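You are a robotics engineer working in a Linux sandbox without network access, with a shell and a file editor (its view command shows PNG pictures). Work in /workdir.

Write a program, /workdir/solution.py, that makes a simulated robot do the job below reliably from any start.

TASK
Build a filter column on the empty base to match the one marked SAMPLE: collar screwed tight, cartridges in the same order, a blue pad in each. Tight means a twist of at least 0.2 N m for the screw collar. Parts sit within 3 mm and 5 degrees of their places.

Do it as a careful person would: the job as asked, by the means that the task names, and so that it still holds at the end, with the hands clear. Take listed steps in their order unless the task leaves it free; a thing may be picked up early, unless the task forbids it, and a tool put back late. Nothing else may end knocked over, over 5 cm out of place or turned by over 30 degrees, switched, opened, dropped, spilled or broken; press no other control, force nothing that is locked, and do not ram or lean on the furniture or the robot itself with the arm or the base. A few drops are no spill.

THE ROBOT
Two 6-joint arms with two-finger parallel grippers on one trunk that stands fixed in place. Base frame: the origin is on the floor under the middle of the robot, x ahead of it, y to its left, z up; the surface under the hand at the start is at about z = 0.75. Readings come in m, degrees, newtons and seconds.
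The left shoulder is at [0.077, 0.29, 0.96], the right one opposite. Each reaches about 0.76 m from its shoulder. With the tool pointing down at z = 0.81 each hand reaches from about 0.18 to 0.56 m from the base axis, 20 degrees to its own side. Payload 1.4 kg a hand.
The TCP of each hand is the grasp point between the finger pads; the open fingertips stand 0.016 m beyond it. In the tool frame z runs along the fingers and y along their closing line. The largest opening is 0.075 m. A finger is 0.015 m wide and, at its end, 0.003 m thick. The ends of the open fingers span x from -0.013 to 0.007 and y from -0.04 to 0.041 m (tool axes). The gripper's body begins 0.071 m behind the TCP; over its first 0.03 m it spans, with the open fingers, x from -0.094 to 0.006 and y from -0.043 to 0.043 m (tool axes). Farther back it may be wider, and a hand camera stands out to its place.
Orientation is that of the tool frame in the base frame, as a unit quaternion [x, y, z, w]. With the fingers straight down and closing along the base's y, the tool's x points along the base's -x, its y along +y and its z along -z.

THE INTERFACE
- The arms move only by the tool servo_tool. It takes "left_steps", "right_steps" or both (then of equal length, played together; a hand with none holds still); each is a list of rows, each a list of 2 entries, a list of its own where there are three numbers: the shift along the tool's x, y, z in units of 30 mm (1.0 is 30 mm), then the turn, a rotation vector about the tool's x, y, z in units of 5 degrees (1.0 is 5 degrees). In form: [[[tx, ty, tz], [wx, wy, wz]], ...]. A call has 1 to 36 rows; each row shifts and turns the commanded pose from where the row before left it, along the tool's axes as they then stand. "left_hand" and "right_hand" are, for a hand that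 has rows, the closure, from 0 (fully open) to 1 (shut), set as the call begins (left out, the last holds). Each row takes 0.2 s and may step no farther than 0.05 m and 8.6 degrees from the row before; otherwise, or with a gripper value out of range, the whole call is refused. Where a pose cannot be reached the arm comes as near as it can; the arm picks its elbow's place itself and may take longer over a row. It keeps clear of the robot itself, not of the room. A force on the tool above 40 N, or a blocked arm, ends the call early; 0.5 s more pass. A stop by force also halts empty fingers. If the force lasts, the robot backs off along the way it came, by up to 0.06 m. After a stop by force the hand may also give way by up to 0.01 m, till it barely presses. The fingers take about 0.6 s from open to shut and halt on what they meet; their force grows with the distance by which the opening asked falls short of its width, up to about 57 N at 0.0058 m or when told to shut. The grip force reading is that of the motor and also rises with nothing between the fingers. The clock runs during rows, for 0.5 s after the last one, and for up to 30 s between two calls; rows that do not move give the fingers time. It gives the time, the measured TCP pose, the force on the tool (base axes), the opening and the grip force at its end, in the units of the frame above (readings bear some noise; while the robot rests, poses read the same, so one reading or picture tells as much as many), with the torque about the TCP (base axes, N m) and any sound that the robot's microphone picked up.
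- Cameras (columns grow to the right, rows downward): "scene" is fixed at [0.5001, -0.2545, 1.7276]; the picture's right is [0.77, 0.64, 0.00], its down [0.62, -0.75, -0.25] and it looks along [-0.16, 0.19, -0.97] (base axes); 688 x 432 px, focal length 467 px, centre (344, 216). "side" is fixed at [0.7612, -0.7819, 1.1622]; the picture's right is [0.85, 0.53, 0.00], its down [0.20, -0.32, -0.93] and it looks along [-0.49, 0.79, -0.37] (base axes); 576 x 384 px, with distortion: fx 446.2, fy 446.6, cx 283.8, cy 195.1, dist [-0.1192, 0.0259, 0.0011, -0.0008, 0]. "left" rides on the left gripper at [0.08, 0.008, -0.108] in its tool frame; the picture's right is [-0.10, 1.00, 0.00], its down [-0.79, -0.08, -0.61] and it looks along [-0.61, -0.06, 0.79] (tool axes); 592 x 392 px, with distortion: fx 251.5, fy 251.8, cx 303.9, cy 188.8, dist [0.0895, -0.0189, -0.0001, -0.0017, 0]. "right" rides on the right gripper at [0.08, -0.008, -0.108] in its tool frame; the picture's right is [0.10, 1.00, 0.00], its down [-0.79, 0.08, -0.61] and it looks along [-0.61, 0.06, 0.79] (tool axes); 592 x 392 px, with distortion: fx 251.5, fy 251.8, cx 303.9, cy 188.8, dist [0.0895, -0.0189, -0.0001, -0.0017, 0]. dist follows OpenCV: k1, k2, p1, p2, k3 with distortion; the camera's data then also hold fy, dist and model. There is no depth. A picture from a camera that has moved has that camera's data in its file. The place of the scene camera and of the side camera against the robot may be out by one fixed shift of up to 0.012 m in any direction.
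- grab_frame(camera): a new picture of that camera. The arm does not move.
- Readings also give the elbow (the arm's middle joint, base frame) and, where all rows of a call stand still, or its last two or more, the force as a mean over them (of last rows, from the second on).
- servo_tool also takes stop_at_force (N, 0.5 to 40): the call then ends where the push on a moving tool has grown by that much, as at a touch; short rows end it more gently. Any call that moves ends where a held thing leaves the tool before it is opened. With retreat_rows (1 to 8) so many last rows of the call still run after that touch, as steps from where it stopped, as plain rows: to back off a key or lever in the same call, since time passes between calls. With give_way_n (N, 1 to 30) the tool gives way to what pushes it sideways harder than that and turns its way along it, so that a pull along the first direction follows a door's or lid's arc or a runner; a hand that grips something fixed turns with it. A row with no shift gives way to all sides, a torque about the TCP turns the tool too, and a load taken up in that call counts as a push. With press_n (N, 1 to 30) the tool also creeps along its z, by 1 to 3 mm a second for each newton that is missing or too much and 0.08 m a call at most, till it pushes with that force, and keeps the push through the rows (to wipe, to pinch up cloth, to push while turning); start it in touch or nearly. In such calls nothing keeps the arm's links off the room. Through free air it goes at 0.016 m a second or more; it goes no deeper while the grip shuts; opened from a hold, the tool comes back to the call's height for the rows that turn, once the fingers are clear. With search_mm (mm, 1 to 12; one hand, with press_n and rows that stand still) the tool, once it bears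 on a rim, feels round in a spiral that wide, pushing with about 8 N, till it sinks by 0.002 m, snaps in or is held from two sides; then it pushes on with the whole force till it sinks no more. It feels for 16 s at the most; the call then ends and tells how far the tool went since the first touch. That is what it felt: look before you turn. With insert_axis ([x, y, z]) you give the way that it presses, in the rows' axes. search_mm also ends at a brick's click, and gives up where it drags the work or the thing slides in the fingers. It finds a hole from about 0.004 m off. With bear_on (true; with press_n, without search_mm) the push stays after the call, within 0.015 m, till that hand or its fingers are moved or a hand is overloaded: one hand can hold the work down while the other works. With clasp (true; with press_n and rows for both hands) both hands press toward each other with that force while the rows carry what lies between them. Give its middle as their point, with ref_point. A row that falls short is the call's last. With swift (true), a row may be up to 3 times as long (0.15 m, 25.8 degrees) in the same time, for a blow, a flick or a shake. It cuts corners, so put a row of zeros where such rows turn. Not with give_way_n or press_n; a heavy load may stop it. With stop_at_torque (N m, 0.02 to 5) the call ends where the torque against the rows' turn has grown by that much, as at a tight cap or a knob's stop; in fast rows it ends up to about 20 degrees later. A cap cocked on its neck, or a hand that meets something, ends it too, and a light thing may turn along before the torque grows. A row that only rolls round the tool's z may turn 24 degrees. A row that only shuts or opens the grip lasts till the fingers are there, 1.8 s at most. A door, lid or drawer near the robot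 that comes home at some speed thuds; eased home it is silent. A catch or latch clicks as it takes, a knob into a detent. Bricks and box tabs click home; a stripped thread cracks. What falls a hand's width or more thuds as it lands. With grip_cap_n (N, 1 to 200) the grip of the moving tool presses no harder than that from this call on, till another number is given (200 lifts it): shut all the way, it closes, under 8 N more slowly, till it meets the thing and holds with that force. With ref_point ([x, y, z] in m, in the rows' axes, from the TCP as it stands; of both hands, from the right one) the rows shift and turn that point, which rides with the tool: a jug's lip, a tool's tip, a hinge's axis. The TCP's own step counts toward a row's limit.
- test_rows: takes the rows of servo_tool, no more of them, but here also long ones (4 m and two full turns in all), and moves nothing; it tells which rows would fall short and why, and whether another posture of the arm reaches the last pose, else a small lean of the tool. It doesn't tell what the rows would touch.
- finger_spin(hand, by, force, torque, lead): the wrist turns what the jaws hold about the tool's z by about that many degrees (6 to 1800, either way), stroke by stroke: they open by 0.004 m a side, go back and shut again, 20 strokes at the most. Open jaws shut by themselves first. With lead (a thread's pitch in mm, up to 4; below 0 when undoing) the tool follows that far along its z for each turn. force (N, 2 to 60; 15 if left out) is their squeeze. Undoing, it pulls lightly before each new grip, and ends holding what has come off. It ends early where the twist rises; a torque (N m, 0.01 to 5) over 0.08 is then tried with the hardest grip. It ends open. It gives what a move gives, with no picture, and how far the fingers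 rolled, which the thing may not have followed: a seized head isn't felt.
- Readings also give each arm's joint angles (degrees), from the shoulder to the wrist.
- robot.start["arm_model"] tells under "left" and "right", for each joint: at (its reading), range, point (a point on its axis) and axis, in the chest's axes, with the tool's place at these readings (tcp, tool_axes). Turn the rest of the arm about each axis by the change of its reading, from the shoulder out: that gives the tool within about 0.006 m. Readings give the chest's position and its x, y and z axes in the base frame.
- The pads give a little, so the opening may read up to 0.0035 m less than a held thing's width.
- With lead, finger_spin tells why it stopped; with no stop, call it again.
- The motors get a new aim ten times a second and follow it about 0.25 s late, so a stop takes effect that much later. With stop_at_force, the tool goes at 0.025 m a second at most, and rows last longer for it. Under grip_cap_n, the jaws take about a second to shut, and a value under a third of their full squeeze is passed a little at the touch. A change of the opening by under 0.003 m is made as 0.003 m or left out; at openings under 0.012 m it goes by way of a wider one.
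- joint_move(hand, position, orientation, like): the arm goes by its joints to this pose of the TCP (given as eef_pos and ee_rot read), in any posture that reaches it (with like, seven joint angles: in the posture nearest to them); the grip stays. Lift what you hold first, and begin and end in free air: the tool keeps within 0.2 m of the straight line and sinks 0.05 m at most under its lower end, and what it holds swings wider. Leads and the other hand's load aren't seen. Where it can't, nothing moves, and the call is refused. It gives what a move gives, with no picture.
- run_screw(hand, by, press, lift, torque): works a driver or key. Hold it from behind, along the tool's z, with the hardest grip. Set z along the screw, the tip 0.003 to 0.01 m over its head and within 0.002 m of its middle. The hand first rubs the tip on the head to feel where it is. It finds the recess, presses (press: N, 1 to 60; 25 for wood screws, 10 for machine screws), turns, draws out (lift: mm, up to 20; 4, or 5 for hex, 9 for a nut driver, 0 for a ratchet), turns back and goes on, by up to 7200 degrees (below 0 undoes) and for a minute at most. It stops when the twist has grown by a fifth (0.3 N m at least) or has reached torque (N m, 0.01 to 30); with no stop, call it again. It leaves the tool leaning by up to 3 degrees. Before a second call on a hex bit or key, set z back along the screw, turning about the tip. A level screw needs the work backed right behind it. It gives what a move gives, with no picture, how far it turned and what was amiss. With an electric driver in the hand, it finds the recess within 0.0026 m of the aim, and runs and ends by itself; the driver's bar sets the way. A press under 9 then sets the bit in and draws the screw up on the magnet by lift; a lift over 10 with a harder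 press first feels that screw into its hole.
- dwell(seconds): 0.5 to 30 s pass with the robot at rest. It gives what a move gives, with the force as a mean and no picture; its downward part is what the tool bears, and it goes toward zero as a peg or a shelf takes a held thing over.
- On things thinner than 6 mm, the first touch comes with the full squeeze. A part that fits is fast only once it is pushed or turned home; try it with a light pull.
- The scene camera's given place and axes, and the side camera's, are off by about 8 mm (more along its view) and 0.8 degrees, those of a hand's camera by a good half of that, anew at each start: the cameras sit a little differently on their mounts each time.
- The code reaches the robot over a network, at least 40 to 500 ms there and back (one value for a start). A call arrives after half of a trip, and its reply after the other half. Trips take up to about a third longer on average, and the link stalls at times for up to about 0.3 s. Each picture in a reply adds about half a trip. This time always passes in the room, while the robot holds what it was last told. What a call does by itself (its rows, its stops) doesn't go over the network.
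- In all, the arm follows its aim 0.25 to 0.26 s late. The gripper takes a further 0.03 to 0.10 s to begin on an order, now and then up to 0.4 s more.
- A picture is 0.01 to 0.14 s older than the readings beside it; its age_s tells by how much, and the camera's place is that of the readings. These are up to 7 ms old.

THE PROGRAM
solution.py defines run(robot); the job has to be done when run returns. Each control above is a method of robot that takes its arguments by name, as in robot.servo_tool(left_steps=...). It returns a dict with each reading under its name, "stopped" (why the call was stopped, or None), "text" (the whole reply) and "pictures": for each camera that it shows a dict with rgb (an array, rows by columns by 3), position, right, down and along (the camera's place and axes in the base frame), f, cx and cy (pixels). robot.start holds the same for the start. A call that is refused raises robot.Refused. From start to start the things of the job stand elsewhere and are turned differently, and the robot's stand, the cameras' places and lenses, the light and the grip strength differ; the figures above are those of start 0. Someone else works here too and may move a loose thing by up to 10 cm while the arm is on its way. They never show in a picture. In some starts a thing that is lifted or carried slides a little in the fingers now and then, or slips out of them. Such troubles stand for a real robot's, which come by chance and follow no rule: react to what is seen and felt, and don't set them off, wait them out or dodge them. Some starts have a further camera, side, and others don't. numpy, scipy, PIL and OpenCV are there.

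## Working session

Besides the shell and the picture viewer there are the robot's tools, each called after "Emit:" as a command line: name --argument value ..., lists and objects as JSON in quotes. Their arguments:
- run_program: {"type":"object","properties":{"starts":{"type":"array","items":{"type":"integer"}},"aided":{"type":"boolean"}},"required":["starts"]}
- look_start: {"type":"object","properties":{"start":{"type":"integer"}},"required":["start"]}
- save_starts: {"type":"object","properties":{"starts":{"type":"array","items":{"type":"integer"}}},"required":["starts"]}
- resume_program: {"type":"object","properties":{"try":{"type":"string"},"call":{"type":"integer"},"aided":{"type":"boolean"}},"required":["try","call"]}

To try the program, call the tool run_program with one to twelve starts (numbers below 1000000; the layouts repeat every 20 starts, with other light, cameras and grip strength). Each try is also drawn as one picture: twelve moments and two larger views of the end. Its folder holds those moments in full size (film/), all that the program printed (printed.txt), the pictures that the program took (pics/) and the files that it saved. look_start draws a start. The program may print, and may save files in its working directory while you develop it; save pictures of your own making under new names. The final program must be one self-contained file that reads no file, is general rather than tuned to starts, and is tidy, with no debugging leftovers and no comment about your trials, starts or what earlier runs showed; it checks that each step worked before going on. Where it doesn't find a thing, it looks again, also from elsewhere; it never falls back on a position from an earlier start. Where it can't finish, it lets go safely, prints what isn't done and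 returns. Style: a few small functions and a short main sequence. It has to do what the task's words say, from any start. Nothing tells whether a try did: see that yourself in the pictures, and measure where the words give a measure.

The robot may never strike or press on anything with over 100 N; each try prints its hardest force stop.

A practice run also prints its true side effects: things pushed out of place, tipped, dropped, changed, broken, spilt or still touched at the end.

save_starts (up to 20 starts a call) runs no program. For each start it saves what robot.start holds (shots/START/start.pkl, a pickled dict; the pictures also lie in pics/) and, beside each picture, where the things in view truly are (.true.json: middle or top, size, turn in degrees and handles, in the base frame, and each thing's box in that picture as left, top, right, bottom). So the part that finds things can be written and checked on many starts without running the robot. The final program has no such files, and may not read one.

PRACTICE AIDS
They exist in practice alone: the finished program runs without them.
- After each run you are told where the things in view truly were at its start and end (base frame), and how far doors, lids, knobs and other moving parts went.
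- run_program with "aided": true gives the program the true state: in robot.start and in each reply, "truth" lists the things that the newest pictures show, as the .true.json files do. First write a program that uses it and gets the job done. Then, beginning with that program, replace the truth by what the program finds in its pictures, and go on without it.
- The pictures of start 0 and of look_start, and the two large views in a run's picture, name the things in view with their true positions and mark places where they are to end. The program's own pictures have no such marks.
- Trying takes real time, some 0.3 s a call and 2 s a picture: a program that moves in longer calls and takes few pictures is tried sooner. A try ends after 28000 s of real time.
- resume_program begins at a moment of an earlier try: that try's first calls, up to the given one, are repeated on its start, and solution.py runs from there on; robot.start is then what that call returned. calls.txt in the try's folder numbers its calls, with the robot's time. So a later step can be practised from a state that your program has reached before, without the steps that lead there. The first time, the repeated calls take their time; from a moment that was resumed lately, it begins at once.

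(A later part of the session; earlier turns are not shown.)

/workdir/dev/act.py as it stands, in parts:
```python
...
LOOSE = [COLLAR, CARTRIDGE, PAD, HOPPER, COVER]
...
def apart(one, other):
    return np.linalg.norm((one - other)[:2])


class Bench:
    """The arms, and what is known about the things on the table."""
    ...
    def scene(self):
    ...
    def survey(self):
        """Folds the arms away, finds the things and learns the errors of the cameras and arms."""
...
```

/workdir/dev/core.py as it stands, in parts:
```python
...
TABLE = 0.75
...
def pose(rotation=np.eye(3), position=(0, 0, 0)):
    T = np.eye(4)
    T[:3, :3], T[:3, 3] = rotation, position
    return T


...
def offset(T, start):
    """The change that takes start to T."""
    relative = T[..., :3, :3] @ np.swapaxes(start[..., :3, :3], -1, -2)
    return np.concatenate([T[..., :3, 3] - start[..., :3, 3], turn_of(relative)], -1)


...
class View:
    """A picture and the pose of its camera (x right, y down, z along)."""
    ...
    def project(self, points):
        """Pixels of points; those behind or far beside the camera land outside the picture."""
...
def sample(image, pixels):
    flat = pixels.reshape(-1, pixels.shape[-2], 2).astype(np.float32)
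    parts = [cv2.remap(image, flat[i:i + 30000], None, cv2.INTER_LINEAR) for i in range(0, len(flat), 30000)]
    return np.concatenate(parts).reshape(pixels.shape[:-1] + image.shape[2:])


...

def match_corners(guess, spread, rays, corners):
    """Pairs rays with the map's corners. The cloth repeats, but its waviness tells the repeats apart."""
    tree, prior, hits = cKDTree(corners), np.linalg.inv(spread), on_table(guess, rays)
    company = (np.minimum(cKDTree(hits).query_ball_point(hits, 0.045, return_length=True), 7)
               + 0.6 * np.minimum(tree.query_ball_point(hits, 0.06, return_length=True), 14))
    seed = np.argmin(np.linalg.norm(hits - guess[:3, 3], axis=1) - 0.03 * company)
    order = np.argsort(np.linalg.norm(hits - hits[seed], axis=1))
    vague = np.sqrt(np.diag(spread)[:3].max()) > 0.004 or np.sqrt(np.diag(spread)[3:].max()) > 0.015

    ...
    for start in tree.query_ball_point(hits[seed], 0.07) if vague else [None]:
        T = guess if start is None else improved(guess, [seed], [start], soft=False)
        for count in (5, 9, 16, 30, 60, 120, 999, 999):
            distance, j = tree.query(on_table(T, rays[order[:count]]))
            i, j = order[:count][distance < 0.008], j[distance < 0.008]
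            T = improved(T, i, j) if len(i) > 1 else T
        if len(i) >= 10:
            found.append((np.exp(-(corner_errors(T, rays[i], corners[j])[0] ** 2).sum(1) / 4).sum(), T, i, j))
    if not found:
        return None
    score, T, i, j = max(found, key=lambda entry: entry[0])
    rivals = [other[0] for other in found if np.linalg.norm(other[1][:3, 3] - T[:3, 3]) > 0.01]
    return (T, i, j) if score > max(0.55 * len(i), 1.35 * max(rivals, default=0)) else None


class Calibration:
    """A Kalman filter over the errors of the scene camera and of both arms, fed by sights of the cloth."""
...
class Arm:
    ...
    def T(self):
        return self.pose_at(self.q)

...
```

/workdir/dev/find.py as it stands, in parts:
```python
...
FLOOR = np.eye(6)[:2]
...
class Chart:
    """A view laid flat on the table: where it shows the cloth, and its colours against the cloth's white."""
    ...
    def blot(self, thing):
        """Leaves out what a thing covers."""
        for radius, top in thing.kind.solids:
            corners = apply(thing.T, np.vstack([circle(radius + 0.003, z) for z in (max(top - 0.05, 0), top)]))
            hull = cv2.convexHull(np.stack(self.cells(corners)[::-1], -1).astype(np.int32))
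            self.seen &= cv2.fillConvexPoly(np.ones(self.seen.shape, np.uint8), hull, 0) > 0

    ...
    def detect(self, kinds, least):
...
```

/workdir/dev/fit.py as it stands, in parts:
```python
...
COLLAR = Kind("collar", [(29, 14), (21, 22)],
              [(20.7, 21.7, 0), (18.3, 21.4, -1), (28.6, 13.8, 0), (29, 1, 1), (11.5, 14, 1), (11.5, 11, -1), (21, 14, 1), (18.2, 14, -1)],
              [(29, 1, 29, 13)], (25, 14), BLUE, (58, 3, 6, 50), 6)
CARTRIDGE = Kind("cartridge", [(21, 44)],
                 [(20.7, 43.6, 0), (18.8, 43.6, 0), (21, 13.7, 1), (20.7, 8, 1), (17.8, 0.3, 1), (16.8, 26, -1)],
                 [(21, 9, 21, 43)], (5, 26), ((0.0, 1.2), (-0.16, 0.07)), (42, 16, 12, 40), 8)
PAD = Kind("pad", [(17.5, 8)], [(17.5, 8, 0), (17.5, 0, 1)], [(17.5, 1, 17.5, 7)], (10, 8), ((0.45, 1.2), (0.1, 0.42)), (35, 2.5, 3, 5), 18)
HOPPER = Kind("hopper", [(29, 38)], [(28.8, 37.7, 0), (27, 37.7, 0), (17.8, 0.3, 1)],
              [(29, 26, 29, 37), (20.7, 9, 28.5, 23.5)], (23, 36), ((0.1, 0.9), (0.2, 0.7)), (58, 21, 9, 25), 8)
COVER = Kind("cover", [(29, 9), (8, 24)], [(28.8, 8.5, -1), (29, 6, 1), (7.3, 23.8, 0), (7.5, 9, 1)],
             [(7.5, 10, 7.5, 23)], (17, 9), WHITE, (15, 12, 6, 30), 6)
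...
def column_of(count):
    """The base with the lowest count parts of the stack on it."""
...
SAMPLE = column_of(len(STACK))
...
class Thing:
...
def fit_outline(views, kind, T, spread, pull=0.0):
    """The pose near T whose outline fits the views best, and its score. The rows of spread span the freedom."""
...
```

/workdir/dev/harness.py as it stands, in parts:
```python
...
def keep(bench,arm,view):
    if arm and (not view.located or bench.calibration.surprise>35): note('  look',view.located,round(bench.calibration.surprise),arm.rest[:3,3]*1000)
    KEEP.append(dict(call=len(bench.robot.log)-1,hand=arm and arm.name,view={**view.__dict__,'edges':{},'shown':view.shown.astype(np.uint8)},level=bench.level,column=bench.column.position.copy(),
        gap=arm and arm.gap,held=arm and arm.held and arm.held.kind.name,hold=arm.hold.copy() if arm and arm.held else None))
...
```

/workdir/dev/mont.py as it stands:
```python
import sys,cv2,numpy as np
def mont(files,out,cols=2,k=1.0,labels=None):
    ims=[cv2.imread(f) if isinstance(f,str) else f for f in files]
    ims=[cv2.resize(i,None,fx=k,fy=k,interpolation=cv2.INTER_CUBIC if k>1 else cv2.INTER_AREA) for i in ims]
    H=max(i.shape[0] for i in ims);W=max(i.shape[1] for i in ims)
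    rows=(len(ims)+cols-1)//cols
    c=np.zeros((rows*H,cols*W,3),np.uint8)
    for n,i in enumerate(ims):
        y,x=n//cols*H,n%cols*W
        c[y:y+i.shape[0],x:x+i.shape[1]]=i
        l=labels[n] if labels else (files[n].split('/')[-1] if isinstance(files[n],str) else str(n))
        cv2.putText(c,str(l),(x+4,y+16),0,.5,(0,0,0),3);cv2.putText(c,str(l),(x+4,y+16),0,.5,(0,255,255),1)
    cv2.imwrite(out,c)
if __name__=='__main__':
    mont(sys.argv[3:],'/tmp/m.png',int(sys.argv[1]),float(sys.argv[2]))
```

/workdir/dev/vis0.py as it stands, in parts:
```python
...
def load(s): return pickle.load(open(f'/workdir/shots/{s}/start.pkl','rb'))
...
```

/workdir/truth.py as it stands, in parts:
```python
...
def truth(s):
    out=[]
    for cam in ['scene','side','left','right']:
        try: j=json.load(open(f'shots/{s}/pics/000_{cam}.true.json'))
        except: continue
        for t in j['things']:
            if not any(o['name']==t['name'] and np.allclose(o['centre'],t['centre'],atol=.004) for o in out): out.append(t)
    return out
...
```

```bash
cd /workdir/dev; cat plan.py act.py harness.py e12.py
```

```text
from find import *

# ---------------------------------------------------------------- keeping clear

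OPEN = 0.075
PARK = np.radians([-50, -10, 125, 45, 90, 0])
YAWS, PITCHES = np.arange(-170, 171, 10), np.arange(15, 56, 5)


def hand_shape(opening):
    """Balls (x, y, z, radius) that cover the fingers, the gripper's body and its camera, in the tool frame."""
    finger = [(7, 3, 16), (-5, 3, 16), (8, 7, 0), (-18, 7, 0), (8, 12, -20), (-37, 12, -20), (8, 22, -42),
              (-30, 22, -42), (-62, 22, -42), (8, 38, -62), (-45, 38, -62), (-100, 38, -60)]
    balls = [(x, side * (500 * opening + y), z, 0) for x, thickness, z in finger for y in (0, thickness) for side in (-1, 1)]
    balls += [(x, y, -82, 22) for x in (-14, -76) for y in (-24, 24)] + [(-44, 0, -125, 50), (-44, 0, -175, 48)]
    balls += [(45, 0, -122, 8)] + [(88, y, -120, 16) for y in (-20, 20)]
    return np.array(balls) / 1000


def shape_of(arm):
    """Balls that cover the hand and what it holds."""
    if arm.held is None:
        return hand_shape(arm.gap)
    points = np.vstack([circle(arm.held.kind.radius, z, 8) for z in (0, arm.held.kind.height)])
    return np.vstack([hand_shape(arm.gap), np.c_[apply(arm.hold, points), np.zeros(16)]])


def clearance(arm, q, balls, things, dip=0.0):
    """For each joint vector, the least distance of the balls and the forearm from the things, the table and the
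    robot's stand. The fingers may come nearer to the table by dip."""
    T, _, joints = arm.forward(q)
    share = np.linspace(0, 1, 6)[:, None]
    forearm = joints[..., 2:3, :] * share + joints[..., 3:4, :] * (1 - share)
    x, y, z = np.moveaxis(apply(arm.foot(), np.concatenate([apply(T, balls[:, :3]), forearm, joints[..., 4:5, :]], -2)), -1, 0)
    radii = np.r_[balls[:, 3], [0.042] * 7]
    distance = np.minimum(np.maximum(x - 0.17, z - 0.925), np.maximum(z - TABLE + dip * (radii == 0), 0.25 - x))
    for thing in things:
        radial = np.hypot(x - thing.position[0], y - thing.position[1])
        for radius, top in thing.kind.solids:
            beside, above = radial - radius, z - thing.position[2] - top
            distance = np.minimum(distance, np.where((beside > 0) & (above > 0), np.hypot(beside, above), np.maximum(beside, above)))
    return (distance - radii).min(-1)


def route(arm, goal, things):
    """A smooth path in joint space to goal that keeps clear of the things and keeps a held part about upright."""
    start, balls, random = arm.q, shape_of(arm), np.random.default_rng(0)
    ends = clearance(arm, np.array([start, goal]), balls, things)
    t = np.linspace(0, 1, 201)[:, None]
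    blend = np.hstack([(1 - t) ** 3, 3 * t * (1 - t) ** 2, 3 * t * t * (1 - t), t ** 3])
    for margin, count in ((0.05, 80), (0.03, 300), (0.015, 600)):
        bends = random.normal(size=(count, 2, 6)) * np.linspace(0, 0.8, count)[:, None, None] * [1, 1, 1, 0.3, 0.3, 0.3]
        bends[..., 3] -= bends[..., 1] + bends[..., 2]
        bends[::2, 1] = bends[::2, 0]
        for bend in bends:
            handles = np.linspace(start, goal, 4)
            handles[1:3] = np.clip(handles[1:3] + bend, arm.limits[0] + 0.03, arm.limits[1] - 0.03)
            curve = blend @ handles
            T = arm.forward(curve[::5])[0]
            if arm.held and (T @ arm.hold)[:, 2, 2].min() < 0.88:
                continue
            gone = [np.linalg.norm(T[:, :3, 3] - T[end, :3, 3], axis=1) for end in (0, -1)]
            needed = np.minimum(margin, np.minimum(ends[0] + 8 * margin * gone[0], ends[1] + 8 * margin * gone[1]) - 0.003)
            if (clearance(arm, curve[::5], balls, things) > needed).all():
                return paced(arm, curve)
    raise Trouble(f"the {arm.name} arm has no clear way")


def paced(arm, curve):
    """Rows along a finely sampled curve of joint vectors, easing in and out."""
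    T = arm.forward(curve)[0]
    steps = offset(T[1:], T[:-1])
    gone = np.r_[0, np.cumsum(np.maximum(np.linalg.norm(steps[:, :3], axis=1) / 0.035, np.linalg.norm(steps[:, 3:], axis=1) / 0.09))]
    share = np.linspace(0, 1, int(1.5 * gone[-1]) + 4)[1:]
    return np.stack([np.interp(gone[-1] * share ** 2 * (3 - 2 * share), gone, joint) for joint in curve.T], 1)


# ---------------------------------------------------------------- choosing how to stand the hand

def hold_of(kind, pitch):
    """The pose in the tool frame of an upright part that is gripped at this pitch."""
    axes, lean = tool_axes(0, pitch).T, np.radians(pitch)
    height = kind.tips + kind.overlap * np.cos(lean) + 0.005 * np.sin(lean)
    return pose(axes, [0.002, 0, 0.016 - kind.overlap] - height * axes[:, 2])


def tool_at(hold, position, yaw):
    """The tool's pose that stands the held part upright at position, with the hand heading toward yaw."""
    return pose(turn(np.radians([0, 0, yaw])), position) @ np.linalg.inv(hold)


def opening_for(kind):
    return min(OPEN, kind.width + 0.025)


def stance_costs(arm, holds, position, opening, things, rises=(0,)):
    """For each hold and yaw, how awkward it is to have the part at position and at the rises above; inf if impossible."""
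    T = np.array([[tool_at(hold, position, yaw) for yaw in YAWS] for hold in holds])
    cost, q = np.zeros(T.shape[:2]), None
    for rise in rises:
        q, reached = arm.joints_for(pose(position=rise * UP) @ T, q)
        _, _, elbow, nod, swing, roll = np.moveaxis(np.degrees(q), -1, 0)
        spare = np.min([elbow - 20, 86 - np.abs(nod), 72 - np.abs(swing - 90), 112 - np.abs(roll), 165 - elbow], 0)
        room = clearance(arm, q, hand_shape(opening), things, dip=0.03)
        awkward = np.maximum(1 - spare / 15, 0) ** 2 * 4 + np.maximum(1 - room / 0.022, 0) ** 2 * 8
        awkward += ((swing - 90) / 60) ** 2 + (roll / 90) ** 2
        cost = np.maximum(cost, np.where(reached & (spare > 0) & (room > 0.003), awkward, np.inf))
    return cost


def best_carry(arms, kind, source, target, things):
    """The cost, the arm, the hold and the yaw for taking a part from source to target."""
    holds, choices = [hold_of(kind, pitch) for pitch in PITCHES], []
    others = [thing for thing in things if np.linalg.norm(thing.position - source) > 0.001]
    around_target = [thing for thing in others if np.linalg.norm((thing.position - target)[:2]) > 0.001]
    for rank, arm in enumerate(arms):
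        taking = stance_costs(arm, holds, source, opening_for(kind), others, (0, 0.05))
        setting = stance_costs(arm, holds, target, opening_for(kind), around_target, (0, 0.04))
        cost = taking + (1.5 * setting.min(1) + (PITCHES / 35) ** 2)[:, None] + rank
        i, j = np.unravel_index(cost.argmin(), cost.shape)
        choices.append((cost[i, j], arm, holds[i], YAWS[j]))
    return min(choices, key=lambda choice: choice[0])


def vantage(arm, point, things, yaw=None, pitch=15, distances=(0.21, 0.27), rise=20):
    """Joint angles from which the hand's camera sees point beyond the fingers, rise degrees off the picture's middle."""
    sight = np.array([0, -np.sin(np.radians(rise)), np.cos(np.radians(rise))])
    holds = [pose(tool_axes(0, lean).T, apply(arm.lens, distance * sight)) for distance in distances for lean in PITCHES]
    cost = stance_costs(arm, holds, point, OPEN, things) + 0.5 * np.repeat(np.arange(len(distances)), len(PITCHES))[:, None]
    cost += np.tile(np.abs(PITCHES - pitch) / 8, len(distances))[:, None] + (0 if yaw is None else np.abs(YAWS - yaw) / 25)
    i, j = np.unravel_index(cost.argmin(), cost.shape)
    if np.isinf(cost[i, j]):
        raise Trouble(f"the {arm.name} hand has no place to look from")
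    return arm.joints_for(tool_at(holds[i], point, YAWS[j]))[0]
from plan import *

# ---------------------------------------------------------------- the work place

LOOSE = [COLLAR, CARTRIDGE, PAD, HOPPER, COVER]
# Places (yaw, pitch, x, y, z) from which the right hand looks over the table; the left hand's are mirrored.
STATIONS = [(0, 5, 0.33, -0.3, 0.95), (60, 20, 0.4, -0.25, 0.92), (-20, 25, 0.4, -0.15, 0.9),
            (30, 35, 0.55, -0.2, 0.95), (70, 15, 0.4, -0.4, 1.0), (10, 15, 0.35, -0.2, 0.87)]


def apart(one, other):
    return np.linalg.norm((one - other)[:2])


class Bench:
    """The arms, and what is known about the things on the table."""

    def __init__(self, robot):
        self.robot, self.calibration = robot, Calibration()
        self.arms = [Arm(robot, name, self.calibration) for name in HANDS]
        self.sample, self.column = Thing(SAMPLE, [np.inf] * 3), Thing(column_of(0), [np.inf] * 3)
        self.loose, self.level = [], 0

    @property
    def things(self):
        return [thing for thing in [self.sample, self.column] + self.loose if thing.found]

    def park(self, arm):
        if np.abs(arm.q - PARK).max() > 0.15:
            arm.follow(route(arm, PARK, self.things))

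    def move(self, arm, goal, opening=None):
        """Takes one arm to the joint angles goal, with the other out of its way."""
        for other in self.arms:
            if other is not arm:
                self.park(other)
        arm.follow(route(arm, goal, self.things), opening)

    def look(self, arm):
        view, balls = arm.look(), hand_shape(arm.gap)
        fingers = balls[balls[:, 3] == 0, :3]
        roots = fingers[fingers[:, 2] < -0.05]
        for points in (fingers[fingers[:, 1] > 0], fingers[fingers[:, 1] < 0], np.vstack([roots, roots - 0.04 * UP])):
            view.hide(apply(view.tool, points))
        keep(self, arm, view)  # dbg
        return view

    def scene(self):
        view = View(self.robot.grab_frame(camera="scene")["pictures"]["scene"])
        view.corners = cloth_corners(view, 1.0)
        if self.calibration.scene is None:
            self.calibration.map_from(view)
        view.T = self.calibration.scene_pose()
        keep(self, None, view)  # dbg
        return view

    def tour(self, arm):
        """Views from those of the arm's stations that are clear, drawn back a little where need be."""
        side, views = -np.sign(arm.points[0, 1]), []
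        for yaw, pitch, x, y, z in STATIONS:
            q, reached = arm.joints_for(np.array([pose(tool_axes(side * yaw, pitch), [x - back, side * y, z]) for back in (0, 0.04, 0.08)]))
            clear = q[reached & (clearance(arm, q, hand_shape(OPEN), self.things) > 0.045)]
            if len(clear):
                self.move(arm, clear[0], OPEN)
                views.append(self.look(arm))
        return views

    def track(self, chart, thing, other):
        """Finds the sample or the column, or follows it if it has been moved."""
        here = outline_scores(chart.view, thing.kind, thing.T, np.zeros((1, 6)), 1.6)[0] if thing.found else 0
        for new in chart.detect([thing.kind], max(0.7, here + 0.3)):
            if not thing.found or apart(new.position, thing.position) < min(0.13, apart(new.position, other.position)):
                note(' track', thing.kind is SAMPLE, thing.position, new.position, here, new.score)  # dbg
                thing.T = new.T
                break
        if thing.found:
            chart.blot(thing)

    def refresh(self, view):
        """Brings the list of things up to date with a view."""
        chart = Chart(view)
        self.track(chart, self.sample, self.column)
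        self.track(chart, self.column, self.sample)
        self.loose = [thing for thing in self.loose if not chart.bare(thing)]
        for new in chart.detect(LOOSE, 0.5):
            old = min(self.loose, key=lambda thing: apart(thing.position, new.position), default=None)
            if old is None or apart(old.position, new.position) > 0.028:
                old = new
                self.loose.append(new)
            elif new.seen_from < max(old.seen_from, 0.3):
                old.kind, old.T, old.score, old.seen_from = new.kind, new.T, new.score, new.seen_from
            if old.kind is CARTRIDGE:
                old.colour = chart.band(old.position) or old.colour
        return chart

    def survey(self):
        """Folds the arms away, finds the things and learns the errors of the cameras and arms."""
        for arm in self.arms:
            arm.follow(arm.sweep(np.r_[arm.q[0], PARK[1:]]), OPEN)
            arm.follow(arm.sweep(PARK))
        scene, views = self.scene(), []
        for arm in self.arms + [None]:
            self.sample.T[:3, 3], self.column.T[:3, 3], self.loose = np.inf, np.inf, []
            scene.T = self.calibration.scene_pose()
            self.refresh(scene)
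            views += self.tour(arm) if arm else []
        self.calibration.fix_map()
        for view in views:
            if view.located:
                self.calibration.refit(view)
                self.refresh(view)
        note_things(self)  # dbg

    def search(self):
        """Looks again, from above and with both hands."""
        for arm in self.arms:
            self.park(arm)
        self.refresh(self.scene())
        for arm in self.arms:
            for view in self.tour(arm):
                if view.located:
                    self.refresh(view)


def read_sample(bench):
    """The colours of the sample's cartridges, from the bottom up."""
    heights = [z / 1000 for kind, z in STACK if kind is CARTRIDGE]
    for arm, yaw in [(arm, yaw) for yaw in (None, -40, 40) for arm in bench.arms[::-1]]:
        try:
            bench.move(arm, vantage(arm, bench.sample.position + 0.12 * UP, bench.things, yaw, 30, (0.24, 0.3), 8), OPEN)
        except Trouble:
            continue
        view = bench.look(arm)
        T, score = fit_outline([view], SAMPLE, bench.sample.T, FLOOR * 0.005)
        chart = Chart(view)
        order = [chart.band(T[:3, 3] + z * UP) for z in heights]
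        note('sample', order, score, (T[:3, 3] - bench.sample.position) * 1000)  # dbg
        if score > 0.7 and None not in order and len(set(order)) == len(order):
            bench.sample.T = T
            return order
    raise Trouble("the sample's cartridges cannot be made out")

import pickle, os, time, sys
np.set_printoptions(precision=2, suppress=True, linewidth=200)
RESUME=None
class Rec:
    def __init__(s, robot):
        s.robot=robot; s.Refused=robot.Refused; s.out=open('notes.txt','w'); s.old=[]
        if RESUME: s.old=pickle.load(open(f'/workdir/runs/{RESUME[0]}/log.pkl','rb'))[:RESUME[1]+1]
        s.start=s.old[0][2] if s.old else robot.start; s.log=[('start',{},s.start)]
    def __getattr__(s,name):
        def call(**kw):
            if len(s.log)<len(s.old):
                n,k,r=s.old[len(s.log)]
                assert n==name and all(np.shape(k[x])==np.shape(kw[x]) and np.allclose(k[x],kw[x],atol=2e-3) for x in k if 'steps' in x),('replay differs',len(s.log))
            else: r=getattr(s.robot,name)(**kw)
            s.log.append((name,kw,r)); return r
        return call
    def note(s,*a):
        print(f'[{len(s.log)-1}]',*a,file=s.out,flush=True)
    def save(s): pickle.dump(s.log,open('log.pkl','wb'))
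KEEP=[]
def keep(bench,arm,view):
    if arm and (not view.located or bench.calibration.surprise>35): note('  look',view.located,round(bench.calibration.surprise),arm.rest[:3,3]*1000)
    KEEP.append(dict(call=len(bench.robot.log)-1,hand=arm and arm.name,view={**view.__dict__,'edges':{},'shown':view.shown.astype(np.uint8)},level=bench.level,column=bench.column.position.copy(),
        gap=arm and arm.gap,held=arm and arm.held and arm.held.kind.name,hold=arm.hold.copy() if arm and arm.held else None))
def note_things(b):
    note('things','; '.join(f"{t.kind.name[:4]} {t.colour or ''} {t.position[0]:.3f},{t.position[1]:.3f} s{t.score:.1f} d{t.seen_from:.2f}" for t in b.things))
def run(robot):
    global note
    rec=Rec(robot); note=rec.note
    try: experiment(rec)
    except Exception:
        import traceback; traceback.print_exc(file=sys.stdout)
    finally: rec.save(); pickle.dump(KEEP,open('keep.pkl','wb')); note('cpu',round(time.process_time()))
def experiment(robot):
    bench=Bench(robot); bench.survey(); read_sample(bench)
    for t in sorted(bench.loose,key=lambda t:t.position[1])[:14]:
        if t.kind is PAD and t.position[1]<.1: continue
        arm=bench.arms[int(t.position[1]>.1)]
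        try: bench.move(arm,vantage(arm,t.position+t.kind.height*UP,bench.things),OPEN)
        except Trouble as e: note(e); continue
        v=bench.look(arm); bench.refresh(v); T,s=fit_outline([v],t.kind,t.T,FLOOR*.003); note('close',t.kind.name,t.colour,t in bench.loose,'%.2f %.2f %.2f'%(s,t.score,t.seen_from),(T[:2,3]-t.position[:2])*1000)
    note_things(bench)
```

View /workdir/start0/pics/000_side.png

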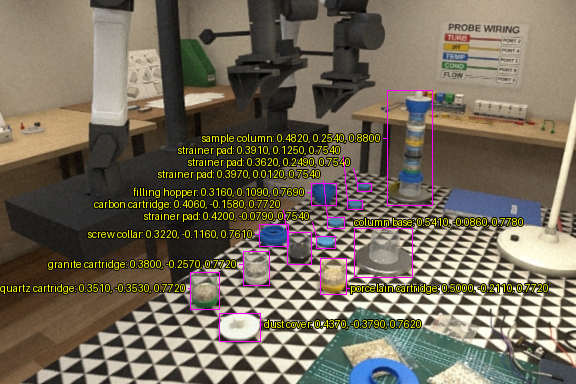

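```bash
cd /workdir/runs; ls; ls 015_start2; for s in 2 14 18; do grep -E "band|sample" 015_start$s/notes.txt | cut -c1-130 | awk '!s[$0]++' | tail -32 | head -14; echo; done; cat /workdir/truth.py
```

```text
002_start0
003_start0
003_start1
004_start0
005_start0
006_start0
007_start0
008_start0
009_start0
010_start0
011_start0
012_start0
014_start0
014_start3
015_start14
015_start18
015_start2
015_start24
015_start27
015_start39
calls.txt
film
film.png
keep.pkl
log.pkl
notes.txt
pics
printed.txt
solution.py
[24]    band [ 0.4  -0.32  0.75] [ 0.17  0.02 -0.01] black 0.02 0.44
[24]    band [ 0.45 -0.41  0.75] [ 0.59 -0.02  0.01] white 0.19 0.25
[26]    band [0.47 0.15 0.81] [0.45 0.14 0.1 ] black 0.24 0.32
[26]    band [0.47 0.15 0.85] [0.5  0.01 0.02] black 0.2 0.24
[26]    band [0.47 0.15 0.88] [ 0.48 -0.31  0.16] yellow 0.13 0.4
[26]    band [0.47 0.15 0.92] [ 0.68 -0.02  0.01] white 0.13 0.31
[26] sample [None, None, 'yellow', 'white'] 1.1022084463869644 [ 0.   -0.81  0.  ]
[29]    band [0.47 0.15 0.81] [0.52 0.15 0.32] green 0.27 0.41
[29]    band [0.47 0.15 0.85] [0.41 0.04 0.01] black 0.15 0.3
[29]    band [0.47 0.15 0.88] [ 0.65 -0.32  0.2 ] yellow 0.04 0.41
[29]    band [0.47 0.15 0.92] [ 0.97 -0.02  0.02] white 0.05 0.38
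[29] sample [None, 'black', 'yellow', 'white'] 1.3274935725735155 [-0.22 -0.79  0.  ]
[32]    band [0.47 0.15 0.81] [0.37 0.12 0.28] green 0.27 0.33
[32]    band [0.47 0.15 0.85] [0.31 0.01 0.02] black 0.09 0.36

[28]    band [ 0.48 -0.3   0.75] [0.66 0.01 0.  ] white 0.14 0.3
[28]    band [ 0.51 -0.11  0.75] [ 0.37 -0.28  0.15] yellow 0.2 0.34
[30]    band [0.53 0.3  0.81] [0.62 0.13 0.16] white 0.27 0.34
[30]    band [0.53 0.3  0.85] [0.66 0.04 0.  ] white 0.15 0.3
[30]    band [0.53 0.3  0.88] [ 0.53 -0.29  0.18] yellow 0.11 0.4
[30]    band [0.53 0.3  0.92] [ 0.71 -0.02  0.  ] white 0.12 0.32
[30] sample [None, 'white', 'yellow', 'white'] 1.1611533539853724 [-0.86  0.49  0.  ]
[34]    band [0.53 0.3  0.81] [0.6  0.15 0.31] green 0.29 0.39
[34]    band [0.53 0.3  0.85] [0.47 0.04 0.07] black 0.2 0.27
[34]    band [0.53 0.3  0.88] [ 0.83 -0.3   0.18] yellow 0.09 0.35
[34]    band [0.53 0.3  0.92] [1.31 0.   0.01] white 0.25 0.52
[34] sample [None, None, 'yellow', 'white'] 0.8680828709663525 [-0.77  0.36  0.  ]
[38]    band [0.53 0.3  0.81] [0.36 0.14 0.32] green 0.25 0.37
[38]    band [0.53 0.3  0.85] [0.36 0.   0.04] black 0.12 0.33

[26]    band [0.42 0.03 0.75] [ 0.31 -0.01 -0.01] black 0.08 0.36
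[26]    band [0.46 0.31 0.75] [ 0.67 -0.02  0.02] white 0.14 0.3
[28]    band [0.55 0.15 0.81] [0.54 0.13 0.1 ] white 0.27 0.27
[28]    band [0.55 0.15 0.85] [0.6  0.01 0.02] white 0.18 0.26
[28]    band [0.55 0.15 0.88] [ 0.52 -0.31  0.14] yellow 0.11 0.4
[28]    band [0.55 0.15 0.92] [ 0.74 -0.03  0.01] white 0.1 0.34
[28] sample [None, None, 'yellow', 'white'] 1.0234169015050032 [0.28 1.04 0.  ]
[31]    band [0.55 0.15 0.81] [0.57 0.13 0.25] green 0.31 0.34
[31]    band [0.55 0.15 0.85] [0.54 0.01 0.01] white 0.22 0.22
[31]    band [0.55 0.15 0.88] [ 0.62 -0.29  0.15] yellow 0.07 0.37
[31]    band [0.55 0.15 0.92] [ 1.13 -0.    0.02] white 0.14 0.44
[31] sample [None, None, 'yellow', 'white'] 1.1774120643686952 [0.86 1.51 0.  ]
[34]    band [0.55 0.15 0.81] [0.4  0.13 0.24] green 0.3 0.31
[34]    band [0.55 0.15 0.85] [ 0.42 -0.    0.01] black 0.15 0.29

import json,glob,numpy as np
def truth(s):
    out=[]
    for cam in ['scene','side','left','right']:
        try: j=json.load(open(f'shots/{s}/pics/000_{cam}.true.json'))
        except: continue
        for t in j['things']:
            if not any(o['name']==t['name'] and np.allclose(o['centre'],t['centre'],atol=.004) for o in out): out.append(t)
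    return out
if __name__=='__main__':
    for s in range(20):
        T=truth(s)
        print(s,len(T))
        print('   ','; '.join(f"{t['name'].split()[0] if 'cart' in t['name'] else t['name'].split()[-1]} {t['centre'][0]:.3f},{t['centre'][1]:.3f}"+(f" z{t['foot_top_z']} yaw{t['yaw']}" if 'column' in t['name'] else '') for t in T))
```

```bash
cd /workdir/dev; cat > kv.py <<'E'
import pickle,sys,numpy as np,cv2
from act import *
import core,fit,find,plan,act
def _n(*a): pass
for m in (core,fit,find,plan,act): m.note=_n
def views(run):
    out=[]
    for k in pickle.load(open(f'/workdir/runs/{run}/keep.pkl','rb')):
        v=View.__new__(View); v.__dict__=dict(k['view']); v.shown=v.shown.astype(np.float32); k['v']=v; out.append(k)
    return out
def things(run,which=-1):
    l=[x for x in open(f'/workdir/runs/{run}/notes.txt') if ' things ' in x][which].split(' things ')[1]
    out=[]
    for p in l.split('; '):
        w=p.split(); xy=[x for x in w if ',' in x][0]
        out.append((w[0],np.r_[[float(a) for a in xy.split(',')],TABLE],w))
    return out
E
cat > t_band.py <<'E'
from kv import *
import re
tiles=[]
for s in (2,14,18,24,27,39):
    run=f'015_start{s}'
    try: S=things(run)[0][1]
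    except Exception as e: print(s,e); continue
    calls=[int(re.match(r'\[(\d+)',l)[1]) for l in open(f'/workdir/runs/{run}/notes.txt') if '] sample' in l]
    for k in views(run):
        if k['call'] in calls[:3]:
            v=k['v']; p=v.project(S+np.array([[0,0,0.0],[0,0,.27]])); c=p.mean(0).astype(int)
            img=cv2.copyMakeBorder(v.rgb,200,200,200,200,0)[c[1]+200-130:c[1]+200+110,c[0]+200-50:c[0]+200+50]
            tiles.append(cv2.resize(img,None,fx=1.7,fy=1.7,interpolation=cv2.INTER_CUBIC))
while len(tiles)%8: tiles.append(tiles[0]*0)
cv2.imwrite('/tmp/a.png',np.vstack([np.hstack(tiles[i:i+8]) for i in range(0,len(tiles),8)])[...,::-1])
E
python3 t_band.py
```

```text
39 list index out of range
```

View /tmp/a.png

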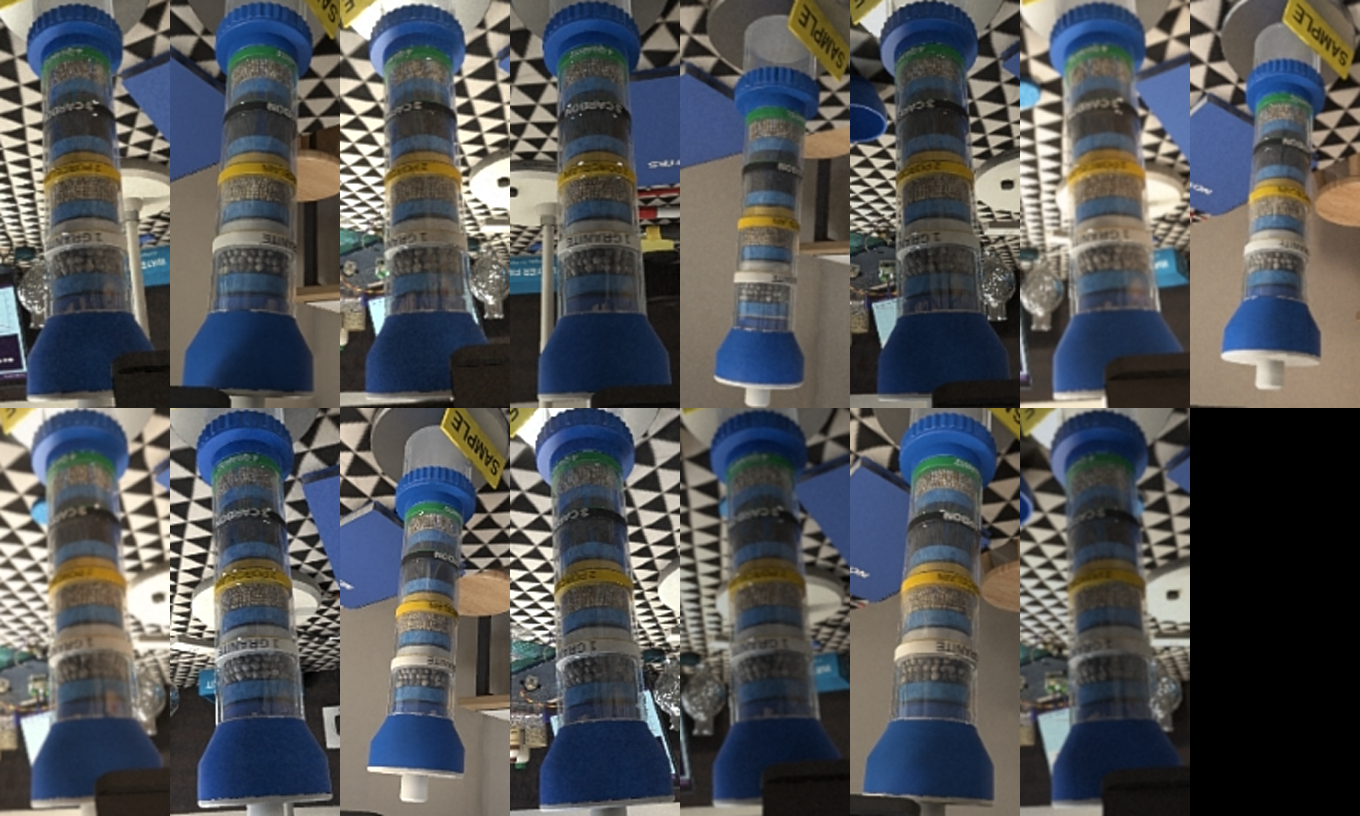

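```bash
cd /workdir/dev; cat > t_band.py <<'E'
from kv import *
import re
tiles=[]
for s in (2,14,18,24,27):
    run=f'015_start{s}'
    S=things(run)[0][1]
    calls=[int(re.match(r'\[(\d+)',l)[1]) for l in open(f'/workdir/runs/{run}/notes.txt') if '] sample' in l]
    for k in views(run):
        if k['call'] in calls[:3]:
            v=k['v']; T,sc=fit_outline([v],SAMPLE,pose(position=S),FLOOR*.005)
            t=v.T[:3,3]-T[:3,3]; a=np.arctan2(t[1],t[0])+np.radians(np.linspace(-80,80,60))
            z=np.arange(.215,.05,-.00025)
            P=T[:3,3]+np.stack(np.broadcast_arrays(.021*np.cos(a)[None],.021*np.sin(a)[None],z[:,None]),-1)
            img=sample(v.rgb,v.project(P)).copy()
            for b in (60,96,132,168):
                for h in (8,14): img[int((215-b-h)*4),:8]=(255,0,0)
            tiles.append(cv2.resize(img,None,fx=1.4,fy=1))
cv2.imwrite('/tmp/a.png',np.hstack(tiles)[...,::-1])
E
python3 t_band.py
```

```text
(no output)
```

View /tmp/a.png

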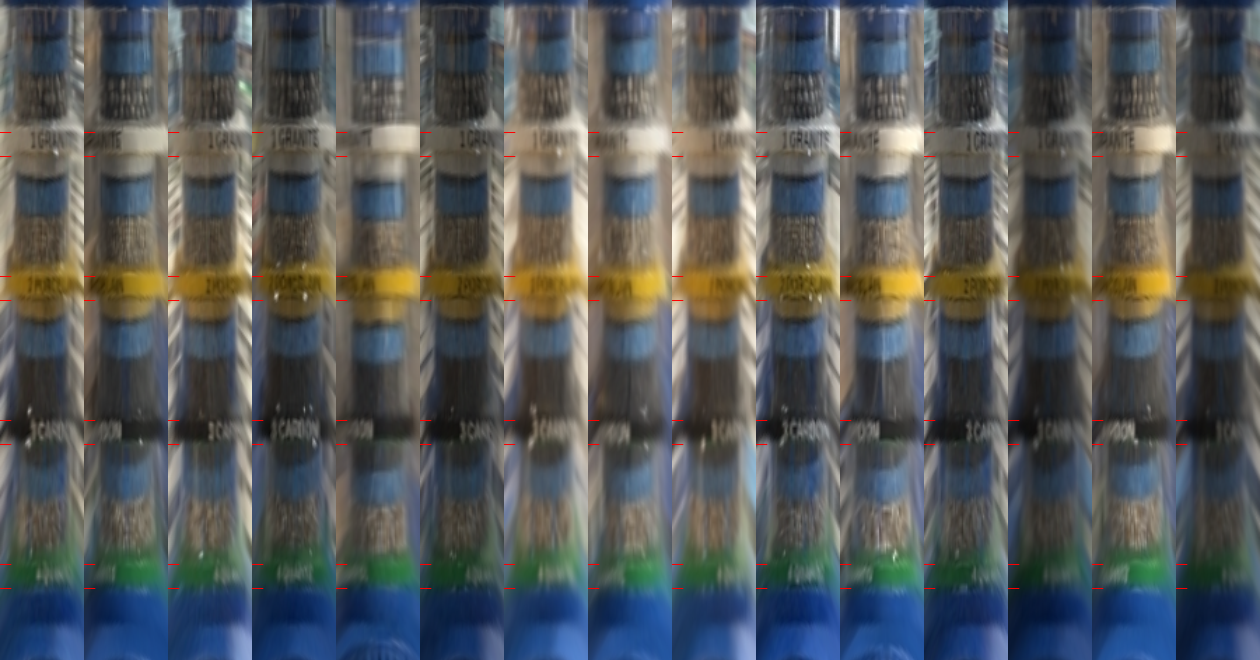

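```bash
cd /workdir/dev; cat > t_det.py <<'E'
from kv import *
import os,sys,re
os.chdir('/workdir'); sys.path.insert(0,'/workdir')
from truth import truth
KN={'collar':COLLAR,'cartridge':CARTRIDGE,'pad':PAD,'hopper':HOPPER,'cover':COVER}
CN={'quartz':'green','carbon':'black','porcelain':'yellow','granite':'white'}
def world(run,s):
    th=things(run); T=truth(s); out=[]
    for t in T:
        k=KN.get(t['name'].split()[-1]); p=np.r_[t['centre'][:2],TABLE]
        q=min(th,key=lambda x:apart(x[1],p))[1]
        out.append((t['name'],k,q if apart(p,q)<.022 else p,CN.get(t['name'].split()[0])))
    return out
if __name__=='__main__':
  rows=[];bands=[]
  for s in (2,14,18,24,27):
    run=f'015_start{s}'; W=world(run,s); K=views(run)
    cal=Calibration(); sc=K[0]['v']
    for k in K:
        v=k['v']
        if k['hand'] is None or not v.located: continue
        c=Chart(v)
        for n,kk,p,col in W:
            if kk is None: c.blot(Thing(SAMPLE if 'sample' in n else column_of(0),p))
        for t in c.detect(LOOSE,.45):
            n,kk,p,col=min(W,key=lambda w:apart(w[2],t.position))
            rows.append((t.kind.name,kk is t.kind and apart(p,t.position)<.015,t.score,t.seen_from,apart(p,t.position),n,s,k['call'],np.degrees(np.arcsin((c.eye[2]-TABLE)/t.seen_from))))
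  pickle.dump(rows,open('/tmp/rows.pkl','wb'))
  for kn in KN:
    for lo,hi in ((0,.27),(.27,.36),(.36,.45),(.45,2)):
        tr=[r[2] for r in rows if r[0]==kn and r[1] and lo<r[3]<hi]; fa=sorted([r[2] for r in rows if r[0]==kn and not r[1] and lo<r[3]<hi])[::-1]
        print(kn,lo,len(tr),np.percentile(tr,[0,10,30,50,90]).round(2) if tr else '','false',len(fa),np.round(fa[:8],2))
E
time python3 t_det.py
```

```text
collar 0 3 [1.42 1.58 1.89 2.21 2.36] false 0 []
collar 0.27 5 [1.87 1.91 1.98 2.04 2.18] false 3 [1.27 1.04 0.67]
collar 0.36 10 [1.79 1.82 1.96 2.07 2.46] false 0 []
collar 0.45 9 [1.59 1.72 1.83 1.94 2.22] false 1 [0.54]
cartridge 0 8 [0.87 0.91 1.18 1.21 1.35] false 1 [0.59]
cartridge 0.27 32 [0.58 0.64 0.85 1.03 1.39] false 4 [0.83 0.65 0.61 0.5 ]
cartridge 0.36 37 [0.46 0.62 0.81 0.96 1.13] false 30 [0.84 0.78 0.77 0.7  0.68 0.66 0.66 0.65]
cartridge 0.45 20 [0.47 0.55 0.67 0.8  1.03] false 84 [0.97 0.97 0.96 0.89 0.81 0.76 0.76 0.75]
pad 0 6 [2.52 2.55 2.67 2.76 2.82] false 0 []
pad 0.27 51 [0.76 2.3  2.5  2.64 2.91] false 0 []
pad 0.36 47 [1.76 2.25 2.37 2.44 2.79] false 15 [1.24 1.12 0.98 0.98 0.93 0.81 0.75 0.71]
pad 0.45 29 [1.12 1.7  1.92 2.11 2.44] false 20 [1.15 1.13 1.1  1.08 1.04 0.93 0.9  0.89]
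hopper 0 1 [2.44 2.44 2.44 2.44 2.44] false 0 []
hopper 0.27 7 [2.66 2.7  2.83 2.88 3.06] false 1 [2.17]
hopper 0.36 12 [1.82 2.69 2.75 2.91 3.14] false 9 [1.18 0.94 0.93 0.87 0.75 0.73 0.67 0.53]
hopper 0.45 12 [1.92 2.1  2.26 2.45 3.05] false 15 [1.72 1.31 1.13 1.07 1.   0.97 0.92 0.89]
cover 0 0  false 0 []
cover 0.27 3 [1.22 1.39 1.74 2.08 2.17] false 0 []
cover 0.36 2 [2.23 2.23 2.23 2.24 2.25] false 0 []
cover 0.45 3 [0.97 1.14 1.47 1.79 2.06] false 3 [0.87 0.61 0.55]
real	0m25.848s
user	0m25.443s
sys	0m0.367s
```

```bash
cd /workdir/dev; python3 - <<'E'
import pickle
rows=pickle.load(open('/tmp/rows.pkl','rb'))
L={'collar':1.0,'cartridge':.75,'pad':1.2,'hopper':1.3,'cover':.8}
for r in rows:
    if not r[1] and r[2]>L[r[0]] and (r[0]!='cartridge' or r[3]<.45): print(r[0],*[round(x,3) for x in r[2:5]],*r[5:8],round(r[8]))
E
cat t_find.py; python3 t_find.py | tail -30 | cut -c1-200
```

```text
cartridge 0.782 0.425 0.11 dust cover 2 15 51
cartridge 0.772 0.364 0.09 strainer pad 2 20 59
cartridge 0.828 0.354 0.144 strainer pad 14 42 35
collar 1.044 0.327 0.025 filling hopper 14 46 47
collar 1.266 0.351 0.036 filling hopper 14 50 35
hopper 2.169 0.336 0.012 screw collar 18 7 64
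cartridge 0.844 0.4 0.074 strainer pad 18 40 38
hopper 1.31 0.63 0.042 dust cover 24 26 31
pad 1.237 0.367 0.011 filling hopper 27 13 41
hopper 1.725 0.476 0.035 screw collar 27 15 45
cover 0.87 0.671 0.246 porcelain cartridge 27 30 21
from find import *
import pickle,sys,os,time
from mont import mont
np.set_printoptions(precision=2, suppress=True, linewidth=200)
os.chdir('/workdir'); sys.path.append('/workdir'); from truth import truth
def kind_of(t):
    n=t['name']; k=n.split()[-1]
    return 'sample' if 'sample' in n else 'column' if k=='base' else k if k in('collar','cartridge','pad','hopper','cover') else None
def found_in(v,least=.6):
    ch=Chart(v); out=[]
    for kinds in ([SAMPLE],[column_of(0)],[COLLAR,CARTRIDGE,PAD,HOPPER,COVER]):
        f=ch.detect(kinds,least)
        if len(kinds)==1 and f: ch.blot(f[0]); f=f[:1]
        out+=f
    return out,ch
def same(a,b): return a==b or {a,b}=={'collar','hopper'}
if __name__=='__main__':
  S={}; t0=time.time()
  for s in range(40):
    v=View(pickle.load(open(f'shots/{s}/start.pkl','rb'))['pictures']['scene']); v.corners=cloth_corners(v,1.0)
    F,ch=found_in(v); T=[t for t in truth(s%20) if kind_of(t)]; msg=''; used=[]
    for t in T:
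        m=[f for f in F if np.linalg.norm(f.position[:2]-t['centre'][:2])<.05 and same(f.kind.name,kind_of(t))]
        if m: used.append(m[0]); S.setdefault(kind_of(t),[]).append(m[0].score)
        else: msg+=f" -{t['name'].split()[0][:4]}{t['centre'][0]:.2f},{t['centre'][1]:.2f}"
    for f in F:
        if f not in used: msg+=f' +{f.kind.name[:4]}{f.position[0]:.2f},{f.position[1]:.2f}:{f.score:.1f}'
    if msg: print(s,msg[:130])
  for k in S: print(k,np.percentile(S[k],[0,5,50]))
  print((time.time()-t0)/40)
17  -samp0.59,0.20 +colu0.59,0.19:1.4
18  -samp0.54,0.15 +colu0.53,0.12:1.2
19  -samp0.49,0.17 +colu0.47,0.17:1.5
20  -scre0.32,-0.12 -samp0.48,0.25 +colu0.48,0.25:1.6 +cart0.66,-0.26:0.8 +cart0.58,-0.26:0.7
21  -samp0.47,0.30 +colu0.46,0.31:1.7
22  -carb0.41,-0.32 -stra0.46,0.25 -stra0.34,0.11 -stra0.35,0.18 -dust0.35,-0.18 -samp0.49,0.15 +colu0.47,0.15:1.3
23  -samp0.51,0.16 +colu0.52,0.17:1.6 +cart0.67,-0.30:0.7
24  -samp0.54,0.22 +colu0.56,0.22:1.4
25  -samp0.55,0.20 +colu0.54,0.19:1.5
26  -samp0.48,0.28
27  -gran0.41,-0.44 -scre0.40,-0.14 -samp0.55,0.10 +colu0.55,0.09:1.4 +pad0.42,-0.17:0.7
28  -samp0.54,0.20 +colu0.54,0.20:1.7 +cart0.74,-0.75:0.7
29  -carb0.38,-0.31 -samp0.49,0.17 +colu0.48,0.18:1.5
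30  -samp0.47,0.30 +colu0.48,0.28:1.4
31  -dust0.40,-0.27 -samp0.55,0.15 +colu0.57,0.15:1.4 +cart0.75,-0.76:0.7
32  -samp0.49,0.27 +colu0.50,0.29:1.7
33  -samp0.51,0.09 +colu0.51,0.08:1.2
34  -samp0.54,0.30 +colu0.55,0.29:1.6
35  -samp0.51,0.10 +colu0.51,0.10:1.4
36  -samp0.52,0.15 +colu0.52,0.15:1.4
37  -samp0.59,0.20 +colu0.60,0.21:1.5 +pad0.68,-0.38:0.7
38  -scre0.38,-0.24 -samp0.54,0.15 +colu0.54,0.15:1.4 +pad0.39,-0.22:0.9
39  -samp0.49,0.17 +colu0.45,0.19:1.5
column [0.96 0.99 1.25]
cartridge [0.63 0.75 1.07]
pad [0.92 1.57 1.99]
hopper [1.07 1.37 1.67]
cover [0.95 1.22 1.58]
collar [1.23 1.33 1.5 ]
1.4502715945243836
```

```bash
cd /workdir/dev; cat replay.py; cat > t39.py <<'E'
from kv import *
from replay import *
import act
act.keep=lambda *a:None
L=pickle.load(open('/workdir/runs/015_start39/log.pkl','rb'))
print([l[0] for l in L])
class R:
    def __init__(s): s.i=0; s.start=L[0][2]
    def __getattr__(s,n):
        def c(**k): s.i+=1; return L[s.i][2]
        return c
r=R(); b=Bench(r)
om=core.match_corners
def mc(guess,spread,rays,corners):
    print(len(rays),len(corners),np.sqrt(np.diag(spread)).round(3))
    import inspect
    src=inspect.getsource(om).replace("    if not found:","    print(sorted([(round(f[0],1),len(f[2]),(offset(f[1],guess)*1000).round().tolist()) for f in found])[::-1][:6])\n    if not found:")
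    d={}; exec(src,core.__dict__.copy()|{},d)
    return d['match_corners'](guess,spread,rays,corners)
core.match_corners=mc
try: b.survey()
except IndexError: pass
v=View(L[-1][2]['pictures']['right']); cv2.imwrite('/tmp/a.png',np.hstack([v.rgb,cv2.resize(b.calibration.scene.rgb,(624,392))])[...,::-1])
E
python3 t39.py
```

```text
import pickle,numpy as np
class End(Exception): pass
class Replay:
    class Refused(Exception): pass
    def __init__(s,d,quiet=True):
        s.log=pickle.load(open(f'/workdir/runs/{d}/log.pkl','rb')); s.start=s.log[0][2]; s.i=0; s.quiet=quiet
    def __getattr__(s,name):
        def call(**kw):
            s.i+=1
            if s.i>=len(s.log): raise End()
            n,k,r=s.log[s.i]
            if n!=name: raise End(f'call {s.i}: {name} vs {n}')
            return r
        return call
    def note(s,*a):
        if not s.quiet: print(f'[{s.i}]',*a)
['start', 'servo_tool', 'servo_tool', 'servo_tool', 'servo_tool', 'grab_frame', 'servo_tool', 'grab_frame']
242 464 [0.015 0.015 0.015 0.051 0.057 0.049]
[(np.float64(86.4), 212, [-39.0, 9.0, 9.0, 18.0, -13.0, -30.0]), (np.float64(42.3), 197, [-40.0, -22.0, 9.0, 18.0, -12.0, -32.0]), (np.float64(42.2), 197, [-70.0, -6.0, 9.0, 18.0, -12.0, -32.0]), (np.float64(37.5), 157, [21.0, 9.0, 9.0, 19.0, -10.0, -34.0]), (np.float64(37.3), 169, [-9.0, 25.0, 9.0, 18.0, -11.0, -33.0]), (np.float64(36.3), 139, [51.0, -7.0, 9.0, 19.0, -10.0, -33.0])]
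242 464 [0.018 0.018 0.018 0.065 0.07  0.064]
[(np.float64(86.4), 212, [-39.0, 9.0, 9.0, 18.0, -13.0, -30.0]), (np.float64(42.3), 197, [-70.0, -6.0, 9.0, 18.0, -12.0, -32.0]), (np.float64(42.2), 197, [-40.0, -22.0, 9.0, 18.0, -12.0, -32.0]), (np.float64(37.5), 157, [21.0, 9.0, 9.0, 19.0, -10.0, -34.0]), (np.float64(37.4), 169, [-9.0, 25.0, 9.0, 18.0, -11.0, -33.0]), (np.float64(36.2), 139, [51.0, -7.0, 9.0, 19.0, -10.0, -33.0])]
```

View /tmp/a.png

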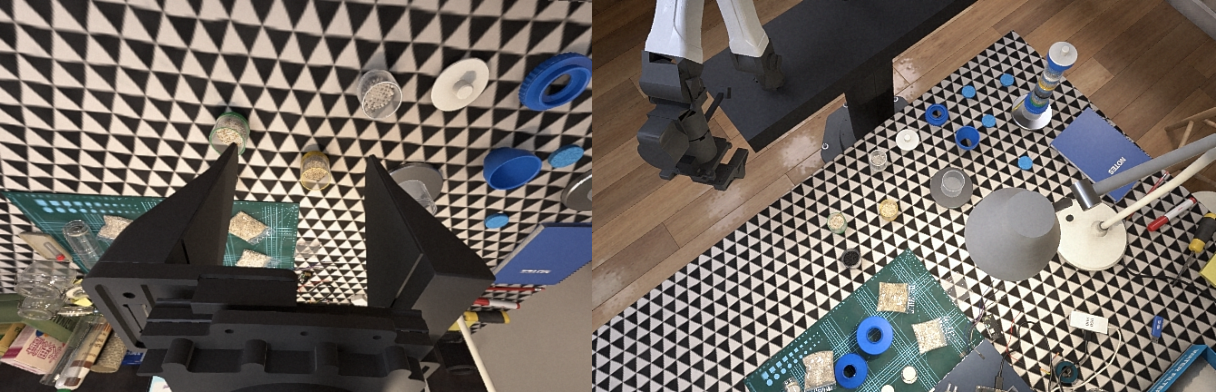

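```bash
cd /workdir; python3 - <<'E'
import cv2,numpy as np,json
ims=[]
for s in (0,20,19,39,5,25):
    im=cv2.imread(f'shots/{s}/pics/000_scene.png'); im=cv2.resize(im,(688,432)) if im.shape[:2]!=(432,688) else im
    ims.append(im); j=json.load(open(f'shots/{s}/pics/000_scene.json')); print(s,{k:np.round(v,2).tolist() for k,v in j.items() if k in('position','f')},cv2.imread(f'shots/{s}/pics/000_scene.png').shape)
cv2.imwrite('/tmp/a.png',np.vstack([np.hstack(ims[i:i+2]) for i in (0,2,4)]))
E
```

```text
0 {'position': [0.5, -0.25, 1.73], 'f': 466.9} (432, 688, 3)
20 {'position': [0.45, -0.27, 1.73], 'f': 419.4} (432, 688, 3)
19 {'position': [0.76, -0.6, 2.08], 'f': 593.5} (432, 688, 3)
39 {'position': [0.71, -0.45, 1.76], 'f': 489.7} (432, 688, 3)
5 {'position': [0.61, -0.31, 1.69], 'f': 511.1} (432, 688, 3)
25 {'position': [0.53, -0.08, 1.75], 'f': 593.5} (432, 688, 3)
```

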